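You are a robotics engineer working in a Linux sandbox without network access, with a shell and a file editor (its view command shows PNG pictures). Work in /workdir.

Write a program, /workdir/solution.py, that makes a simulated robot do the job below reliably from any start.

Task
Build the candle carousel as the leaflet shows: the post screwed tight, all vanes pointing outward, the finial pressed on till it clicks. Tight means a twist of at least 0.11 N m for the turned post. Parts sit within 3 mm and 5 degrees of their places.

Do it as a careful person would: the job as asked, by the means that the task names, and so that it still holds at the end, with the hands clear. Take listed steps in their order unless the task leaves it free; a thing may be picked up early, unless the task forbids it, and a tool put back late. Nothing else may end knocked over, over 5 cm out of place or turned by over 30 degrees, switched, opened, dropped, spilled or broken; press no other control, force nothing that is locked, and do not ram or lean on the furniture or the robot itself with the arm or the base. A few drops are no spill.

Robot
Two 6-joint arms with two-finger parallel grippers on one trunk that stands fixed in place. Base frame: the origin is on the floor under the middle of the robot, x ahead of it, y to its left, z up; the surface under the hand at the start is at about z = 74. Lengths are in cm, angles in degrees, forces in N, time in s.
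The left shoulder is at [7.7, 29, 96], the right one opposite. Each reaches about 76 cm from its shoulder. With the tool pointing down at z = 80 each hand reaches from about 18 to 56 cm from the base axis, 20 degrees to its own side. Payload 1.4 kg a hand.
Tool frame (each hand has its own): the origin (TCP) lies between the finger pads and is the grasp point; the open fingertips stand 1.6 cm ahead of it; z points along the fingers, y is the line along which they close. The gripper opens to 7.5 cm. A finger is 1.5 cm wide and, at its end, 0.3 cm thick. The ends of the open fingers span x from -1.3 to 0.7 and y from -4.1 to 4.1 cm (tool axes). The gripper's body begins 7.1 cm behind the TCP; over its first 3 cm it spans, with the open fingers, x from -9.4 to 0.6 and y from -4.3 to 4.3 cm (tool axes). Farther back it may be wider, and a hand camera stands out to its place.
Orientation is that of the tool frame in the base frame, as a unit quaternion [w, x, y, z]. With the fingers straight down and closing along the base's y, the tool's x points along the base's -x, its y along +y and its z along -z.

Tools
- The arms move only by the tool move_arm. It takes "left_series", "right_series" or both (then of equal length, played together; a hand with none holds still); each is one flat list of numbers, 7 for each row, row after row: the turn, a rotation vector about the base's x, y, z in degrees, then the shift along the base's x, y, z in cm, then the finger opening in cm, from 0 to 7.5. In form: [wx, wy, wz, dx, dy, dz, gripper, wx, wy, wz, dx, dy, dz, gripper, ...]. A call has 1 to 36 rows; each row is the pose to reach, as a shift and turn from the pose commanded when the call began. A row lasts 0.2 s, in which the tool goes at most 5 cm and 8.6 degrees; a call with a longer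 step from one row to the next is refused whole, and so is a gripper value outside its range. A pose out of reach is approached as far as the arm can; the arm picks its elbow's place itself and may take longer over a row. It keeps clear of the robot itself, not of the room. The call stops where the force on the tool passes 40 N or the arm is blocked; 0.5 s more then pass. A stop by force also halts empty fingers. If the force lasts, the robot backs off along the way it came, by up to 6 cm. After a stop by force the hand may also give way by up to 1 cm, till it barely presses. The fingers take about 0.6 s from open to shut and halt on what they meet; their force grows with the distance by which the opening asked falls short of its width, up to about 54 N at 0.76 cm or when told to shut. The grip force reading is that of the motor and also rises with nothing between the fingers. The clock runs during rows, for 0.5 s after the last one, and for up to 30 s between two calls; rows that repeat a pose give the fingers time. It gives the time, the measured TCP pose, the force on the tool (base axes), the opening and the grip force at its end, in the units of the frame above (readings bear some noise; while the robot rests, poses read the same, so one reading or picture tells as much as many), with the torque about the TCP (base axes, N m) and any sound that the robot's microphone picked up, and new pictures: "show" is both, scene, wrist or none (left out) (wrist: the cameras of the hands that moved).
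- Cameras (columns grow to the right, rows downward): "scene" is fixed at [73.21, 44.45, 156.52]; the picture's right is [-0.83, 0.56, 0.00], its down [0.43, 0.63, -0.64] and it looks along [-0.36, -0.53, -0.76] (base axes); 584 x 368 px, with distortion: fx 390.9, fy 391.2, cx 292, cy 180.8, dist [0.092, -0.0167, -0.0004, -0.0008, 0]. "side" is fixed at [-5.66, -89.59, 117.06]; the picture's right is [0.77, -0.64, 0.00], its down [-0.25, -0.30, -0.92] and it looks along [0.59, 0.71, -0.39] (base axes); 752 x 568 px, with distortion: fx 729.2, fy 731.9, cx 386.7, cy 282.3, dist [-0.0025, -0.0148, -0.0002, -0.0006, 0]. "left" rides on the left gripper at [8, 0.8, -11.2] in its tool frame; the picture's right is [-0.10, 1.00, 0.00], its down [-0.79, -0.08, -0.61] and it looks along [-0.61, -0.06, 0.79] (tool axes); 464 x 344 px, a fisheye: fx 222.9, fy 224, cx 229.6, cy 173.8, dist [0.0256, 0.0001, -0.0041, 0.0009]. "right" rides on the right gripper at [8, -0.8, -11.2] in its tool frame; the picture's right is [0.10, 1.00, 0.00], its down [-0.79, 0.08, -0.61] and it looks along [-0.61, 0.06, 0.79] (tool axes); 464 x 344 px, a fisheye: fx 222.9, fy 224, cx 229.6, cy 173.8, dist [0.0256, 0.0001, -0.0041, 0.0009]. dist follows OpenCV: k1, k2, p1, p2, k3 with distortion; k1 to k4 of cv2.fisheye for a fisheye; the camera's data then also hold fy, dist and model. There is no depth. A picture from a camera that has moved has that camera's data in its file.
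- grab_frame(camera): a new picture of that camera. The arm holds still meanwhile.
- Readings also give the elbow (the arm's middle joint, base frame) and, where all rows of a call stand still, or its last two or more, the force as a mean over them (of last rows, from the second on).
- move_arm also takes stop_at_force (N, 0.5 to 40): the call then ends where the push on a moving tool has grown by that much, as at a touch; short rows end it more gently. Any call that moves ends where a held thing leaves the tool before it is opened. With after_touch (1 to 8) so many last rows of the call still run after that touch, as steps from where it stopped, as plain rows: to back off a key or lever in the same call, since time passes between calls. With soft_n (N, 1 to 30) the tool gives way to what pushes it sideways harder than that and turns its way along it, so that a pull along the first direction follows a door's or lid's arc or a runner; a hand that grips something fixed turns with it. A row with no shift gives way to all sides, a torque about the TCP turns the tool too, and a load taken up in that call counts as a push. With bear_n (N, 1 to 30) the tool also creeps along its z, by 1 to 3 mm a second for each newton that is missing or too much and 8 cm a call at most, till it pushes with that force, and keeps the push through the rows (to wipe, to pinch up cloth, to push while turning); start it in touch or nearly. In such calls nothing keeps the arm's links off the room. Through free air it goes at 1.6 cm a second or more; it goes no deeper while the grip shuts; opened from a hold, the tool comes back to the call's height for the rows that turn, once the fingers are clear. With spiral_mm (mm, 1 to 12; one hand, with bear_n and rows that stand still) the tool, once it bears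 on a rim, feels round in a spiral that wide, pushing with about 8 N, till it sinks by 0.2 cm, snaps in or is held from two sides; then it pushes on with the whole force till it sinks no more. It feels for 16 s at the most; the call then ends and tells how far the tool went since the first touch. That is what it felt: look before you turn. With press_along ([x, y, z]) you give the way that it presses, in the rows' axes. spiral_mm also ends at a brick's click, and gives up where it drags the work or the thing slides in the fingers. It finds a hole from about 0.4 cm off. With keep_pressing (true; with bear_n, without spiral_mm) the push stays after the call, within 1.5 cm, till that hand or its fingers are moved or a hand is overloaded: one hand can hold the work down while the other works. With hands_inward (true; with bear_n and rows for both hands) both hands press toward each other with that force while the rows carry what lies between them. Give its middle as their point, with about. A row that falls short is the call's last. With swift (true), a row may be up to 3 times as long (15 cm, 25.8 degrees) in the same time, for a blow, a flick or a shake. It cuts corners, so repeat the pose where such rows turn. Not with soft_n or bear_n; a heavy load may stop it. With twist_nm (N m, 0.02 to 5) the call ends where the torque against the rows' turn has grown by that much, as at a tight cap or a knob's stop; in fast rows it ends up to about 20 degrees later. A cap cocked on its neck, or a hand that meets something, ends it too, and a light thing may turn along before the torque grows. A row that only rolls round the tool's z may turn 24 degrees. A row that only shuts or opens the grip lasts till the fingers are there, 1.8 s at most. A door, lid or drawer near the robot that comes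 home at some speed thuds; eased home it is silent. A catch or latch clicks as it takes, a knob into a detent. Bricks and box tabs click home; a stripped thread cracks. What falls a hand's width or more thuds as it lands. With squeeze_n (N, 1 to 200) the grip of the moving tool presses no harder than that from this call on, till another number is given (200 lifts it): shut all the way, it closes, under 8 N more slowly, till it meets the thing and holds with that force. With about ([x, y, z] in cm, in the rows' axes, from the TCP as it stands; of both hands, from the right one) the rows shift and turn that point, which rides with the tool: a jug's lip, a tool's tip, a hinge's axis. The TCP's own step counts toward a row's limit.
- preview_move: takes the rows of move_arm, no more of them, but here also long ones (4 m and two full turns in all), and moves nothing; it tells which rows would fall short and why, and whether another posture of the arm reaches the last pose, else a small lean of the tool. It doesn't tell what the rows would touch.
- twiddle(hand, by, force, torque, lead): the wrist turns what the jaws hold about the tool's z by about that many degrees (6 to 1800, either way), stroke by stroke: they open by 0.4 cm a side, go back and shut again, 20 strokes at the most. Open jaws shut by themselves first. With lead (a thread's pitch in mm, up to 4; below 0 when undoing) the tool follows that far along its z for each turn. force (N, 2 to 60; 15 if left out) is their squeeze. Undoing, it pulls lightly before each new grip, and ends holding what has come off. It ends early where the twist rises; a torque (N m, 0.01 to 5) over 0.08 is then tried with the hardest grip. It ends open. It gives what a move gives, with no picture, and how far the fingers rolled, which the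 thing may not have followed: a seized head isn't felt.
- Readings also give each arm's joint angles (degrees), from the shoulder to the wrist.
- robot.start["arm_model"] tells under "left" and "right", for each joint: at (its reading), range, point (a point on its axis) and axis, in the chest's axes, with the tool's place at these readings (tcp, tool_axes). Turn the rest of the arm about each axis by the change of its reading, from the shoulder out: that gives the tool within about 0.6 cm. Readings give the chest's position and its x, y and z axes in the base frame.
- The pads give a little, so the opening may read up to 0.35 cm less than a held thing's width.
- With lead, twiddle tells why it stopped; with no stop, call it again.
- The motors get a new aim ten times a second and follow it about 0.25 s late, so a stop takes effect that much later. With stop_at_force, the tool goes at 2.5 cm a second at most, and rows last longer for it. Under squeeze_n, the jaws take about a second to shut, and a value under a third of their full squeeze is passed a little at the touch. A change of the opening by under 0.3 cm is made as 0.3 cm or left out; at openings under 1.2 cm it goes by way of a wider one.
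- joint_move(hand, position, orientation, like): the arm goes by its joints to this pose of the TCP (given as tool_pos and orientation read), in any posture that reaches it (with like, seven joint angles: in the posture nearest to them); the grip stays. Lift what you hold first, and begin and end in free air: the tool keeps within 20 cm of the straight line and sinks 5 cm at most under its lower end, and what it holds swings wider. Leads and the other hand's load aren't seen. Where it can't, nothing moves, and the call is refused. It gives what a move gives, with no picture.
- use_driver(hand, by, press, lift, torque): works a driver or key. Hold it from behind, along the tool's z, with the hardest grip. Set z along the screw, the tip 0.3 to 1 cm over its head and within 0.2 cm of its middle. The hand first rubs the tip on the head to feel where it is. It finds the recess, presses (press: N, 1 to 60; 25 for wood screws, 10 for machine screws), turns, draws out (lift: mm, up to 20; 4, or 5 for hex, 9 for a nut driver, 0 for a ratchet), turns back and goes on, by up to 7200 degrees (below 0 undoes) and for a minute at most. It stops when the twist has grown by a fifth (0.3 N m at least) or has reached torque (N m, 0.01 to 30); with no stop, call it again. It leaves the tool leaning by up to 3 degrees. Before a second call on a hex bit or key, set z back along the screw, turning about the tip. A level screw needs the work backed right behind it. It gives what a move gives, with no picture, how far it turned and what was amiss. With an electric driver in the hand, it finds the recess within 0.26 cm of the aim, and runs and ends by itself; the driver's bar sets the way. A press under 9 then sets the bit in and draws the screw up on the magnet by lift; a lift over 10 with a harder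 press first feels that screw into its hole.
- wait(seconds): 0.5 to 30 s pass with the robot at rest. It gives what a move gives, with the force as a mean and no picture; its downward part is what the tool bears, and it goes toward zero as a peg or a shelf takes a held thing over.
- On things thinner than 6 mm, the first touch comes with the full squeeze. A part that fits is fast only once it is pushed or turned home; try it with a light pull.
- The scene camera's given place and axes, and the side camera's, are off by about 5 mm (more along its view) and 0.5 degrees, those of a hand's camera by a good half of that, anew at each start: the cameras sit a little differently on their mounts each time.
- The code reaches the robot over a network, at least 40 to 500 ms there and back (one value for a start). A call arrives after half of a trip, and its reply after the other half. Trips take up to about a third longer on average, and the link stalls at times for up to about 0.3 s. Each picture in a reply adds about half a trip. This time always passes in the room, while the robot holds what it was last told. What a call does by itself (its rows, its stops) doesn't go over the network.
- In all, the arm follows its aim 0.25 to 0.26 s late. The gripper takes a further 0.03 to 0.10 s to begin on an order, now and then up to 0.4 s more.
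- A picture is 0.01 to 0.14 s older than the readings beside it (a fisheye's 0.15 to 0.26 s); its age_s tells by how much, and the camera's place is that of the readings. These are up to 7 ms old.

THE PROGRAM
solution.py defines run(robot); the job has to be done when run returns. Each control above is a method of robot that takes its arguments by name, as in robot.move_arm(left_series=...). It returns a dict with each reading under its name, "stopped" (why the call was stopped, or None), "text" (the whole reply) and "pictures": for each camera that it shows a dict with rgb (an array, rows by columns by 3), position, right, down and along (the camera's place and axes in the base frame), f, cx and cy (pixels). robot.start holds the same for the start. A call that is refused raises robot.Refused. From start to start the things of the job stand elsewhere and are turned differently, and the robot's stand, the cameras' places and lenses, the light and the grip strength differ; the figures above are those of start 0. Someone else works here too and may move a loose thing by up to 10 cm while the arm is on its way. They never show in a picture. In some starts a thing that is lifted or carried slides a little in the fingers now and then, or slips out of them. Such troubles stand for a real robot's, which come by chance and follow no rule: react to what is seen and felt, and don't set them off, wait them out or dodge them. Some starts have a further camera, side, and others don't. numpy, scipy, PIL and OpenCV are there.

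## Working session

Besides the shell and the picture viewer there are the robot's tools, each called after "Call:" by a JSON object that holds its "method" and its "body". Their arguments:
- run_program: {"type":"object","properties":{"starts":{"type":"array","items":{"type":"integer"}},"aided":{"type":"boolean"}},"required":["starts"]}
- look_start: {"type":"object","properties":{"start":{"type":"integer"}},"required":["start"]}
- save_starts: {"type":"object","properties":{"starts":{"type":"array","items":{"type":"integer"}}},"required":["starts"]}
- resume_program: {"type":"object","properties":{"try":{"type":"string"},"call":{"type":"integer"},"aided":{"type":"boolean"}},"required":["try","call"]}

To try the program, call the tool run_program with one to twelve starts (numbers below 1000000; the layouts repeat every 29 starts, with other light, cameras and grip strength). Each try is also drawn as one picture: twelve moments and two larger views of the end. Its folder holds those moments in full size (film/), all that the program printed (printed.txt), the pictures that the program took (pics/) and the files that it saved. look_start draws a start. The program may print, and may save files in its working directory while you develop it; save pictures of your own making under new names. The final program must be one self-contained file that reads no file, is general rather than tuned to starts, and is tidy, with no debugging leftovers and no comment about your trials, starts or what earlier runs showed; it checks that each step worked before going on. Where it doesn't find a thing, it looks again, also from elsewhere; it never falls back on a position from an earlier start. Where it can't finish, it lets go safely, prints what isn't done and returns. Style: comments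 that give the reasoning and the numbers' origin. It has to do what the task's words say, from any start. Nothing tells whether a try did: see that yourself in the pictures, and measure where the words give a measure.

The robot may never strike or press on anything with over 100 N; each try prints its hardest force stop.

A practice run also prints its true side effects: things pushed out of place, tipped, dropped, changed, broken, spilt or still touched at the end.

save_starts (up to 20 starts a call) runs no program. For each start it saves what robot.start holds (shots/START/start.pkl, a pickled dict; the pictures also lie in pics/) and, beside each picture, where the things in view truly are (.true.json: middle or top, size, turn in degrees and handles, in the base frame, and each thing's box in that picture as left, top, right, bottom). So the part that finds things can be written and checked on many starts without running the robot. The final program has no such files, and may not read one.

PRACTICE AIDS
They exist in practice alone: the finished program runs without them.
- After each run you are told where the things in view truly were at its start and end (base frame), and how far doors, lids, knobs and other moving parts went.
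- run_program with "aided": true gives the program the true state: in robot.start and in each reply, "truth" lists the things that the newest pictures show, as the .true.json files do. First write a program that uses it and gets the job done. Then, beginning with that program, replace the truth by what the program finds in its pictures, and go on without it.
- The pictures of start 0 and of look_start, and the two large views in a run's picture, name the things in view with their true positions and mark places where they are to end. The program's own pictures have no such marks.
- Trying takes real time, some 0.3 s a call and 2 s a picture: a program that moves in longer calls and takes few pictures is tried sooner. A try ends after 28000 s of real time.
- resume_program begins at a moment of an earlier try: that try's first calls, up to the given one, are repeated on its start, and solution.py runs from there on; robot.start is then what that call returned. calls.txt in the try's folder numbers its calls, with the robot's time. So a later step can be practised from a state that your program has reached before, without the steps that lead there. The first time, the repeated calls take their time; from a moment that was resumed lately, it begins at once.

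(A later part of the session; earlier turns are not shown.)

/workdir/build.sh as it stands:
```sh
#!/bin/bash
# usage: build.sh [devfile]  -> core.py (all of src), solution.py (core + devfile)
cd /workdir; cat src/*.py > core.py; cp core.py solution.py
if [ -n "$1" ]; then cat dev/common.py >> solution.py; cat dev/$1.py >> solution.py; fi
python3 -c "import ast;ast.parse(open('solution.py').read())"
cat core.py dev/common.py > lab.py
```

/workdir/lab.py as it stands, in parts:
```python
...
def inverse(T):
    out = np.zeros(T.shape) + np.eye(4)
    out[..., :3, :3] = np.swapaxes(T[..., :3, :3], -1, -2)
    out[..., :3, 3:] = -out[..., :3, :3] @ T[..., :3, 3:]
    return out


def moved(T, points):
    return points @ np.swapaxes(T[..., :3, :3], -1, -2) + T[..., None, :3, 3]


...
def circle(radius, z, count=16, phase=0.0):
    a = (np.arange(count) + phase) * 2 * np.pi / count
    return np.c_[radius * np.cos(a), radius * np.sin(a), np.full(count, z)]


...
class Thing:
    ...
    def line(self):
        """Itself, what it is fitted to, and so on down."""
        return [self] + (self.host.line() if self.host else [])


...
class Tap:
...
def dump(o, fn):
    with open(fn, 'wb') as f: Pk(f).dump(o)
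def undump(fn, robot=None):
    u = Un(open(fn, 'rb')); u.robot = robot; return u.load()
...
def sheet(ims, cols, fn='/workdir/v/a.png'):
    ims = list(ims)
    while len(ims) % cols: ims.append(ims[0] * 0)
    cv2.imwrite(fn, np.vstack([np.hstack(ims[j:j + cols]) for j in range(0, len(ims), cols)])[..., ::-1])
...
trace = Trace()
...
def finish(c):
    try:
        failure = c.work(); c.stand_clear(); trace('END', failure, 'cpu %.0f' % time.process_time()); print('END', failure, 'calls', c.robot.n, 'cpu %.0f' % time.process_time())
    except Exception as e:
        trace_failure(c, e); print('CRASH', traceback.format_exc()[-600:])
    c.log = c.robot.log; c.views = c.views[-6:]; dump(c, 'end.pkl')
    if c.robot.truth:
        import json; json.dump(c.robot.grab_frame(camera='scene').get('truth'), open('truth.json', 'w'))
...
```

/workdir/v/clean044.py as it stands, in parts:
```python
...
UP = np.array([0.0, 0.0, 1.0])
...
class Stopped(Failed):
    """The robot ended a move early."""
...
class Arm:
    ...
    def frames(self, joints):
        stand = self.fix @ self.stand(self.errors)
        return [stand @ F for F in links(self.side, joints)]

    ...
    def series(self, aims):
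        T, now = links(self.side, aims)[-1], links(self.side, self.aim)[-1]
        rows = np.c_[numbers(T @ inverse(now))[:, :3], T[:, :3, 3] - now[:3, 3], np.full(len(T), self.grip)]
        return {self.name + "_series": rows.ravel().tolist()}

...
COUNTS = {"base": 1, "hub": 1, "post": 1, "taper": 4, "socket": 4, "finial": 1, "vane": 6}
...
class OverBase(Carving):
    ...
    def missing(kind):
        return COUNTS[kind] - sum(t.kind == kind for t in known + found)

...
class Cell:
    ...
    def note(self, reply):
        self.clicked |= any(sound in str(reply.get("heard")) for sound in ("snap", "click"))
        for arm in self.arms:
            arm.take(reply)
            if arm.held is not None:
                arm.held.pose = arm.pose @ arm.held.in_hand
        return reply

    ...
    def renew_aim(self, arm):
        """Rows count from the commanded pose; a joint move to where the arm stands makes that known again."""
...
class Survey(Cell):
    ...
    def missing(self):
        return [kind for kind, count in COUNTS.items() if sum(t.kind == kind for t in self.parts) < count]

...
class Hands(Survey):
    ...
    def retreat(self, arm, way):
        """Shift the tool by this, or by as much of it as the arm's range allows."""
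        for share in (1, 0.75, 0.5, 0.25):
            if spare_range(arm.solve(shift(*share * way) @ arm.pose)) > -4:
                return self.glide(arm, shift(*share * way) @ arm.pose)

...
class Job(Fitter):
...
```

View /workdir/v/a.png

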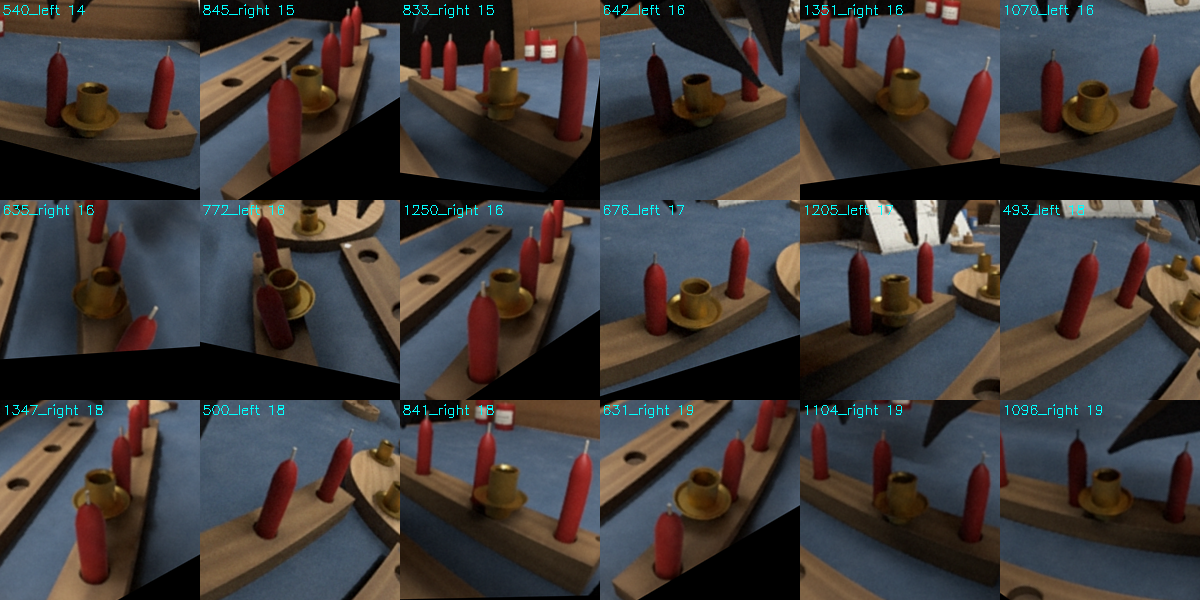

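```bash
cd /workdir && cat > t112.py <<'EOF'
from lab import *
import glob,sys
import matplotlib
EOF
python3 -c "import matplotlib" 2>&1; cat > t112.py <<'EOF'
from lab import *
import glob,sys
ims=[]; allp=[]
for d in sorted(glob.glob(f'runs/{sys.argv[1]}_start*')):
    c=undump(d+'/end.pkl'); prev=None; P=[]
    im=np.full((330,520,3),255,np.uint8); px=lambda p:(int(260-p[1]*3.6),int(260-p[0]*3.6))
    cv2.rectangle(im,px((0,64.8)),px((66.9,-64.8)),(0,0,0),1)
    for n,k,kw,r in c.log:
        if k=='move_arm' and prev is not None:
            for s in ('left','right'):
                if s+'_series' in kw:
                    rows=np.array(kw[s+'_series']).reshape(-1,7)
                    if rows[0,6]==0 and prev[s+'_finger_gap']>.1 and np.abs(rows[:,3:6]).max()>2:
                        p=moved(inverse(c.bench.pose),np.array(prev[s+'_tool_pos'])+rows[:,3:6]); P.append(p)
                        for a,b in zip(p,p[1:]):
                            h=np.clip(b[2]/35,0,1); cv2.line(im,px(a),px(b),(int(255*h),int(160*(1-h)),0),1,cv2.LINE_AA)
                        if r['stopped']: cv2.circle(im,px(moved(inverse(c.bench.pose),np.array(r[s+'_tool_pos'])[None])[0]),5,(0,0,255),2); print(d,n,r['stopped'][:70],moved(inverse(c.bench.pose),np.array(r[s+'_tool_pos'])[None])[0])
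        if 'left_tool_pos' in r: prev=r
    P=np.vstack(P); allp.append(P); ims.append(im)
    edge=np.minimum(P[:,0],64.8-np.abs(P[:,1]))
    print(d,len(P),'off %.2f <5 %.2f <10 %.2f'%((edge<0).mean(),(edge<5).mean(),(edge<10).mean()),'height',np.percentile(P[:,2],[25,50,75,90,99]))
sheet(ims,3)
EOF
./build.sh full >/dev/null; OMP_NUM_THREADS=1 python3 t112.py 044; grep -h "left the tool" runs/0[34]*/trace.txt | grep FAILURE | cut -c1-260
```

```text
Traceback (most recent call last):
  File "<string>", line 1, in <module>
    import matplotlib
ModuleNotFoundError: No module named 'matplotlib'
runs/044_start121 1354 off 0.00 <5 0.06 <10 0.28 height [ 6.41 10.85 17.45 22.52 26.32]
runs/044_start122 1640 off 0.00 <5 0.05 <10 0.35 height [ 7.6  12.44 19.96 23.98 27.28]
runs/044_start123 1568 off 0.00 <5 0.08 <10 0.27 height [ 6.41 10.33 18.84 22.83 31.5 ]
runs/044_start124 1331 off 0.00 <5 0.04 <10 0.39 height [ 6.84 10.76 17.33 21.78 28.7 ]
runs/044_start125 1407 off 0.00 <5 0.04 <10 0.18 height [ 7.18 11.74 20.15 24.09 32.58]
runs/044_start127 1611 off 0.00 <5 0.05 <10 0.21 height [ 6.86 11.08 19.41 23.39 30.66]
runs/044_start129 1592 off 0.00 <5 0.05 <10 0.24 height [ 6.8  11.33 18.8  23.68 28.48]
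runs/044_start130 54 stopped in row 7 (left hand): the held thing left the tool; the comman [11.13 -1.06  5.56]
runs/044_start130 1703 off 0.03 <5 0.14 <10 0.55 height [ 6.87 11.3  17.62 22.14 29.27]
runs/044_start131 1630 off 0.00 <5 0.05 <10 0.34 height [ 7.83 14.11 21.27 25.42 35.92]
runs/044_start132 94 stopped in row 9 (right hand): the held thing left the tool; the comma [22.92  1.62 21.82]
runs/044_start132 611 stopped in row 8 (right hand): the held thing left the tool; the comma [ 29.61 -14.89   6.7 ]
runs/044_start132 1575 off 0.00 <5 0.09 <10 0.31 height [ 7.1  10.95 18.08 24.15 33.82]
runs/044_start145 1297 off 0.00 <5 0.07 <10 0.33 height [ 6.93 11.23 17.98 22.48 31.05]
runs/044_start155 1689 off 0.01 <5 0.18 <10 0.55 height [ 6.79 10.97 20.32 24.77 34.81]
[305 619s] FAILURE Stopped('the left arm was stopped: stopped in row 9 (left hand): the held thing left the tool; the commanded pose is now the measured one') send < follow < travel < reach < enter < fit < step < work
[119 339s] FAILURE Stopped('the left arm was stopped: stopped in row 18 (left hand): the held thing left the tool; the commanded pose is now the measured one') send < follow < travel < reach < enter < fit < step < work
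[162 425s] FAILURE Stopped('the right arm was stopped: stopped in row 4 (right hand): the held thing left the tool; the commanded pose is now the measured one') send < follow < travel < reach < enter < fit < step < work
[908 1673s] FAILURE Stopped('the left arm was stopped: stopped in row 20 (left hand): the held thing left the tool; the commanded pose is now the measured one') send < follow < travel < viewpoint < sweep < search < recover < step < work
[728 1685s] FAILURE Stopped('the right arm was stopped: stopped in row 4 (right hand): the held thing left the tool; the commanded pose is now the measured one') send < follow < spin < spin_for < fetch < fit < step < work
[522 1284s] FAILURE Stopped('the right arm was stopped: stopped in row 7 (right hand): the held thing left the tool; the commanded pose is now the measured one') send < follow < glide < pick < fetch < fit < step < work
[315 921s] FAILURE Stopped('the left arm was stopped: stopped in row 7 (left hand): the held thing left the tool; the commanded pose is now the measured one') send < follow < glide < pick < fetch < fit < step < work
[110 395s] FAILURE Stopped('the left arm was stopped: stopped in row 32 (left hand): the held thing left the tool; the commanded pose is now the measured one') send < follow < travel < reach < put_down < fetch < fit < step < work
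[447 1144s] FAILURE Stopped('the left arm was stopped: stopped in row 16 (left hand): the held thing left the tool; the commanded pose is now the measured one') send < follow < travel < reach < put_down < fetch < fit < step < work
[147 398s] FAILURE Stopped('the left arm was stopped: stopped in row 6 (left hand): the held thing left the tool; the commanded pose is now the measured one') send < follow < travel < reach < put_down < fetch < fit < step < work
[478 1016s] FAILURE Stopped('the left arm was stopped: stopped in row 9 (left hand): the held thing left the tool; the commanded pose is now the measured one') send < follow < travel < reach < enter < fit < step < work
[55 340s] FAILURE Stopped('the left arm was stopped: stopped in row 7 (left hand): the held thing left the tool; the commanded pose is now the measured one') send < follow < glide < retreat < pick < move_aside < set_base < step < work
[95 387s] FAILURE Stopped('the right arm was stopped: stopped in row 9 (right hand): the held thing left the tool; the commanded pose is now the measured one') send < follow < travel < reach < put_down < set_base < step < work
[612 1479s] FAILURE Stopped('the right arm was stopped: stopped in row 8 (right hand): the held thing left the tool; the commanded pose is now the measured one') send < follow < glide < retreat < pick < fetch < fit < step < work
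```

View /workdir/v/a.png

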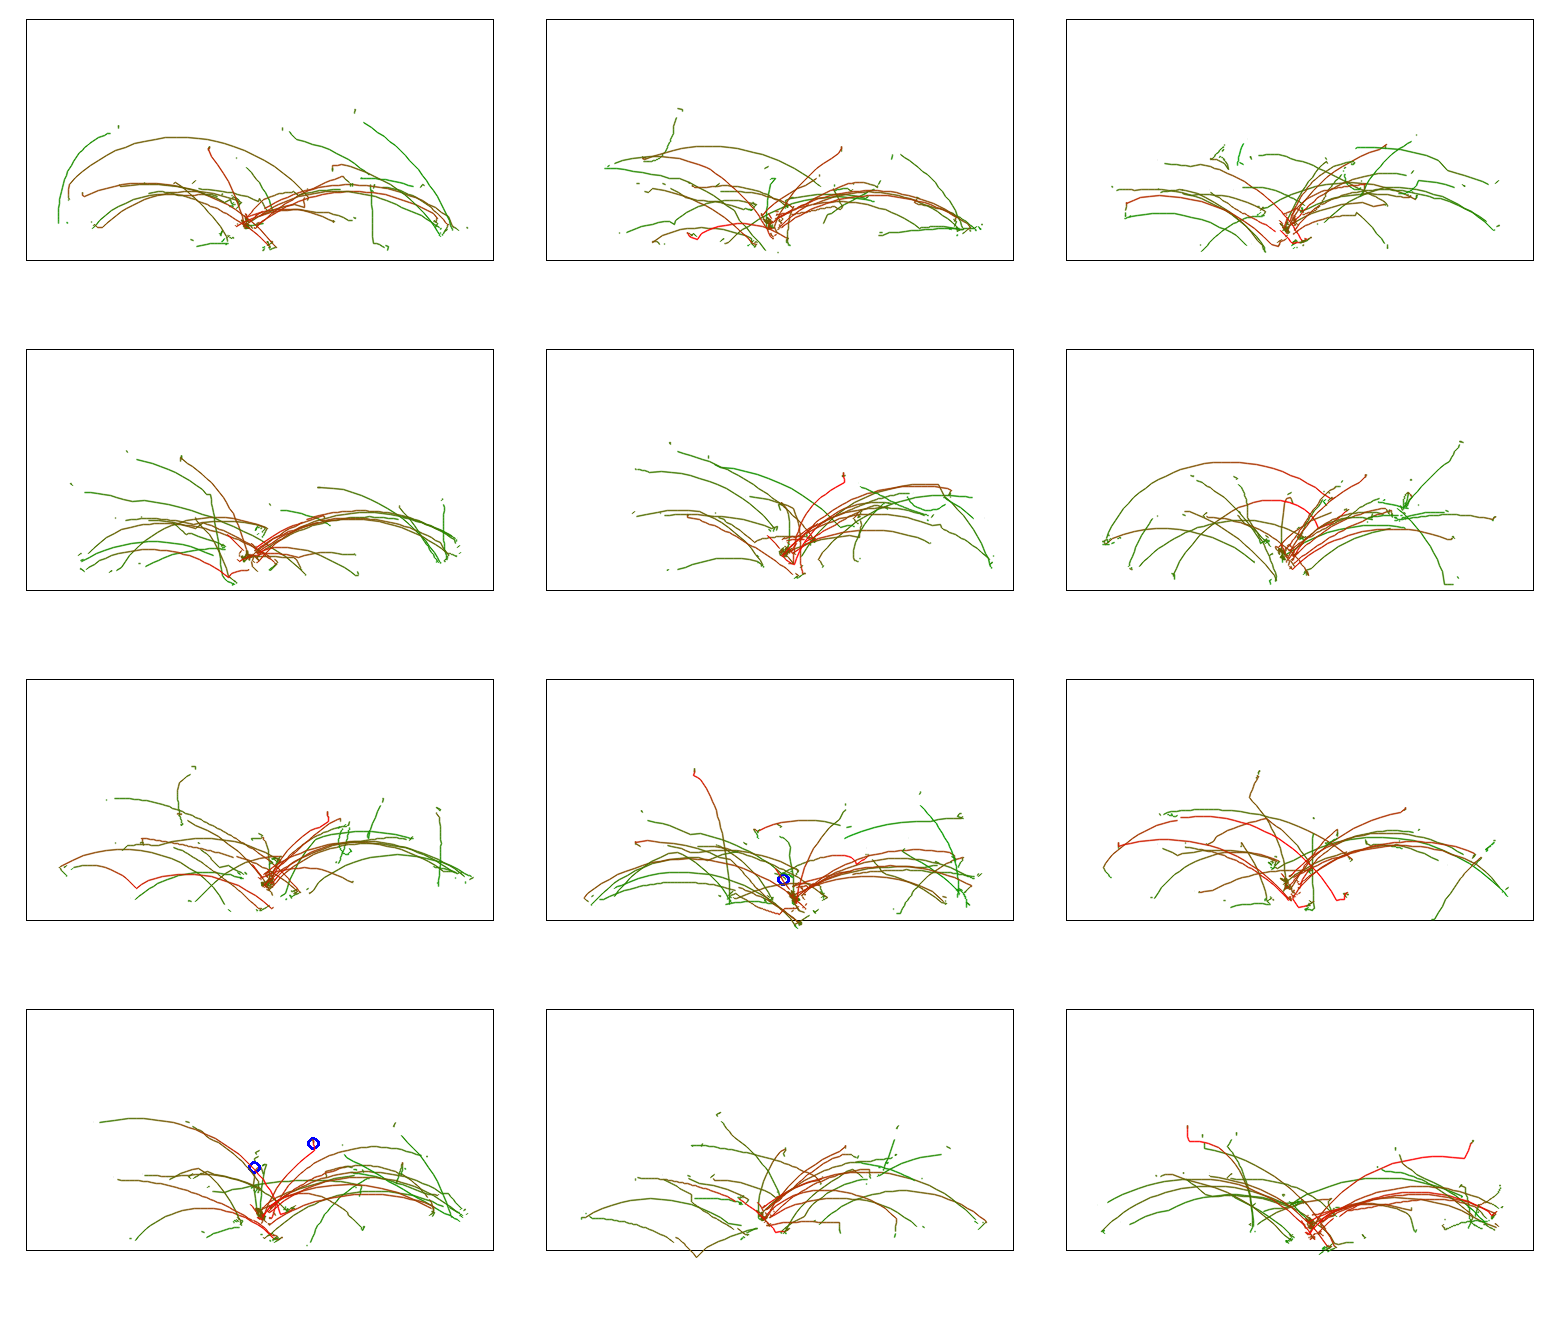

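```bash
cd /workdir && cat build.sh && sed -n '/def series/,/^$/p' src/30_arm.py && sed -n '/def missing/,/^$/p' src/*.py && sed -n 60,135p src/40_shapes.py && cat > dev/drop.py <<'EOF'
START = int(os.getcwd().split('start')[-1]) if 'start' in os.getcwd() else 0
RNG = np.random.default_rng(START)
PLAIN = (233, 249)
def chance(kind):
    if START in PLAIN: return 0
    if START % 2: return dict(base=0, post=.15, socket=.4, taper=.5, hub=.2, vane=.15, finial=.3)[kind]
    return dict(base=0, post=0, socket=.1, taper=.2, hub=.3, vane=.4, finial=.5)[kind]
_send = Cell.send
def send(self, arm, aims, **options):
    caller = sys._getframe(2).f_code.co_name
    if arm.held is not None and caller == 'travel' and len(aims) > 12 and RNG.random() < chance(arm.held.kind):
        rows = arm.rows(aims); k = int(RNG.integers(2, min(len(rows) - 4, 32)))
        s = arm.series(rows[:k + 3]); key = arm.name + '_series'; a = np.array(s[key]).reshape(-1, 7); a[k:, 6] = min(arm.gap + 1.2, 7.5)
        self.note(self.robot.move_arm(**{**s, key: a.ravel().tolist()})); self.renew_aim(arm)
        trace('DROP', arm.held.kind, arm.name, k, len(rows), moved(inverse(self.bench.pose), arm.frames(rows[k - 1])[-1][None, :3, 3])[0])
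        self.retreat(arm, 2 * UP)
        raise Stopped('dropped %d' % self.robot.n)
    return _send(self, arm, aims, **options)
Cell.send = send
_make_out = Survey.make_out
def make_out(self, low, high, first):
    if not first:
        log = getattr(self, 'log', None); self.log = None; self.box = low, high; self.truth = self.robot.truth; dump(self, 'k%d.pkl' % self.robot.n); self.log = log
    return _make_out(self, low, high, first)
Survey.make_out = make_out
_recover = Survey.recover
def recover(self, centre=None):
    try:
        _recover(self, centre)
    except Failed as e:
        if 'not found' not in str(e) or sys._getframe(1).f_code.co_name != 'step' or getattr(self, 'once', None) != str(e):
            if sys._getframe(1).f_code.co_name == 'step': self.once = str(e)
            raise
        self.once = None
        truth = self.robot.grab_frame(camera='scene').get('truth') or []
        trace('GONE', self.missing(), json.dumps(truth)[:0]); json.dump(truth, open('gone%d.json' % self.robot.n, 'w'))
        for kind in self.missing():
            if kind not in ('socket', 'taper', 'vane'): raise KeyboardInterrupt
            COUNTS[kind] -= 1
Survey.recover = recover
_loose = Job.loose
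Job.loose = lambda self: [t for t in _loose(self) if not (t.kind == 'taper' and COUNTS['socket'] <= sum(p.kind == 'taper' and p.host is not None for p in self.parts))]
import json
def run(robot):
    robot = Tap(robot); trace.robot = robot; c = Job(robot)
    try: finish(c)
    except KeyboardInterrupt: print('GONE', c.missing())
EOF
./build.sh drop && python3 -c "import ast;ast.parse(open('solution.py').read())"
```

```text
#!/bin/bash
# usage: build.sh [devfile]  -> core.py (all of src), solution.py (core + devfile)
cd /workdir; cat src/*.py > core.py; cp core.py solution.py
if [ -n "$1" ]; then cat dev/common.py >> solution.py; cat dev/$1.py >> solution.py; fi
python3 -c "import ast;ast.parse(open('solution.py').read())"
cat core.py dev/common.py > lab.py
    def series(self, aims):
        T, now = links(self.side, aims)[-1], links(self.side, self.aim)[-1]
        rows = np.c_[numbers(T @ inverse(now))[:, :3], T[:, :3, 3] - now[:3, 3], np.full(len(T), self.grip)]
        return {self.name + "_series": rows.ravel().tolist()}

    def missing(kind):
        return COUNTS[kind] - sum(t.kind == kind for t in known + found)

    def missing(self):
        return [kind for kind, count in COUNTS.items() if sum(t.kind == kind for t in self.parts) < count]


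    def round_holes(self, poses, radius):
        for T in poses:
            self.ring(T[:3, 3], radius, (0, 1), (-1, 0), RIM)
        return self

    def square_holes(self, poses, half):
        for T in (poses[:, None] @ turn(Z, [0, 90, 180, 270])).reshape(-1, 4, 4):
            self.edge(moved(T, box((half,), (-half / 2, 0, half / 2), (0,))), T[:3, 1], UP, -T[:3, 0], RIM)
        return self

    def done(self, steel_from=np.inf):
        edges = np.vstack(self.edges)
        self.points, self.along, self.face, self.other_face = np.split(edges[:, :12], 4, axis=1)
        self.sharp = edges[:, 12].astype(int)
        self.solids = Solids.around(*self.clouds)
        _, one_per_cell = np.unique(np.round(self.points / 0.6), axis=0, return_index=True)
        self.skin = spheres(self.points[one_per_cell])
        self.middle = (self.points.min(0) + self.points.max(0)) / 2
        self.size = norm(self.points - self.middle).max()
        halo = self.points + 0.8 * unit(self.face + self.other_face)
        self.halo = spread(halo[self.solids.clearance(spheres(halo)[:, None]) > 0.55], 50)
        self.marks = spread(self.points[self.points[:, 2] < steel_from], 40)     # steel mirrors the mat
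        return self


BASE_TOP, STUD_TOP, POST_SHOULDER, POST_TIP = 1.7, 3.0, 14.17, 16.76
HUB_TOP, HUB_BOSS, HUB_PIN, PEG = 1.8, 3.9, 4.75, 1.43
DISH, CUP_FLOOR, CUP_TOP = 1.12, 1.4, 3.25
BASE_HOLES = turn(Z, 45 + 90 * np.arange(4)) @ shift(7.2, 0, BASE_TOP)
HUB_HOLES = turn(Z, 60 * np.arange(6)) @ shift(3.1, 0, HUB_TOP)
DROOP = shift(z=0.1) @ turn(Y, 2.7)     # how a vane rests in its hole
# A vane's origin is the top of its peg, its x runs along the blade, which is pitched about x.
BLADE = shift(z=0.83) @ turn(X, 31.5)
BLADE_OUTLINE = [(0.69, -0.52), (6.58, -2.07), (7.77, -1.48), (8.27, 0), (7.77, 1.48), (6.58, 2.07), (0.69, 0.52)]
# The bench's origin is the middle of its front edge. Three racks are screwed to it.
BENCH_DEPTH, BENCH_HALF_WIDTH = 66.9, 64.8
RACKS = ((shift(10.8, -28.8), 1.8, 15.0, 2.1), (shift(10.8, 28.8), 2.0, 13.5, 1.5), (shift(19.8, 28.8), 1.8, 13.5, 2.1))
VANE_RACK_HOLES = shift(10.8, -28.8 + 5.2 * (np.arange(6) - 2.5), 2.1)
SOCKET_RACK_HOLES = shift(10.8, 28.8 + 7.2 * (np.arange(4) - 1.5), 1.5)
TAPER_RACK_SEATS = shift(19.81, 28.79 + 7.21 * (np.arange(4) - 1.5), 0.6)
# What must only be kept clear of: the goods along the bench's back, the walls behind and left of
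# it, and the leaflet, which leans back on a stand (its origin is the middle of its foot).
WALLS = Solids.around(box((54, 70), (-70, 70), (0, 13)), box((BENCH_DEPTH, 90), (-80, 80), (0, 90)),
                      box((-40, 90), (BENCH_HALF_WIDTH + 3, 90), (0, 90)))
LEAFLET_HALF_WIDTH = 21.2
LEAFLET = Solids.around(np.vstack([box((0, 20.6), (-21.5, 21.5), (0,)), box((16.3,), (-21.5, 21.5), (28,))]))


def bench_shape():
    shape = Shape(0.7)
    for T, half_x, half_y, height in RACKS:
        shape.block(half_x, half_y, 0, height, T)
    front = box((0,), np.linspace(-60, 60, 100), (0,))
    shape.edge(front, np.eye(3)[Y], UP, unit([0.01, 0, -1]), SMOOTH)
    return shape.square_holes(VANE_RACK_HOLES, 0.54).round_holes(SOCKET_RACK_HOLES, 1.02).done()


SHAPES = {
    "bench": bench_shape(),
    "base": Shape(0.5).turned((0, 0), (9.5, 0), (9.5, BASE_TOP), (0, BASE_TOP))
                      .turned((0.23, BASE_TOP), (0.23, STUD_TOP), (0, STUD_TOP))
                      .round_holes(BASE_HOLES, 0.92).done(1.8),
    "hub": Shape().turned((0, 0), (4.2, 0), (4.2, HUB_TOP), (1.19, HUB_TOP), (1.19, HUB_BOSS), (0.38, HUB_BOSS),
                          (0.38, HUB_PIN), (0, HUB_PIN)).square_holes(HUB_HOLES, 0.54).done(),
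    "post": Shape().turned((0, 0), (2.09, 0), (2.09, 1.42), (0.88, 3.01), (1.31, 4.93), (1.32, 11.15), (0.99, 12.33),
                           (1.07, 13.4), (0.23, POST_SHOULDER), (0.22, POST_TIP), (0, POST_TIP)).done(14),
    "vane": Shape().block(0.69, 0.59, 0, 1.72).block(0.47, 0.47, -PEG, 0).prism(BLADE_OUTLINE, -0.1, 0.1, BLADE).done(),
    "socket": Shape().turned((0, 0), (0.85, 0), (0.85, DISH), (1.75, DISH), (1.87, 1.32), (0.88, 1.2), (0.88, 3.05),
                             (0.93, CUP_TOP), (0, CUP_TOP)).round_holes([shift(z=CUP_TOP)], 0.78).done(),
    "taper": Shape().turned((0, 0), (0.68, 0), (0.68, 5.55), (0.47, 6.4), (0.12, 6.75), (0, 6.75)).done(),
    "finial": Shape().turned((0, 0), (1.04, 0), (1.16, 1.55), (1.07, 2.05), (0.68, 2.9), (0.42, 3.4), (0.04, 4.0),
                             (0, 4.0)).done(),
}
COUNTS = {"base": 1, "hub": 1, "post": 1, "taper": 4, "socket": 4, "finial": 1, "vane": 6}
# How parts come to lie on the bench top, as the pictures show them.
```

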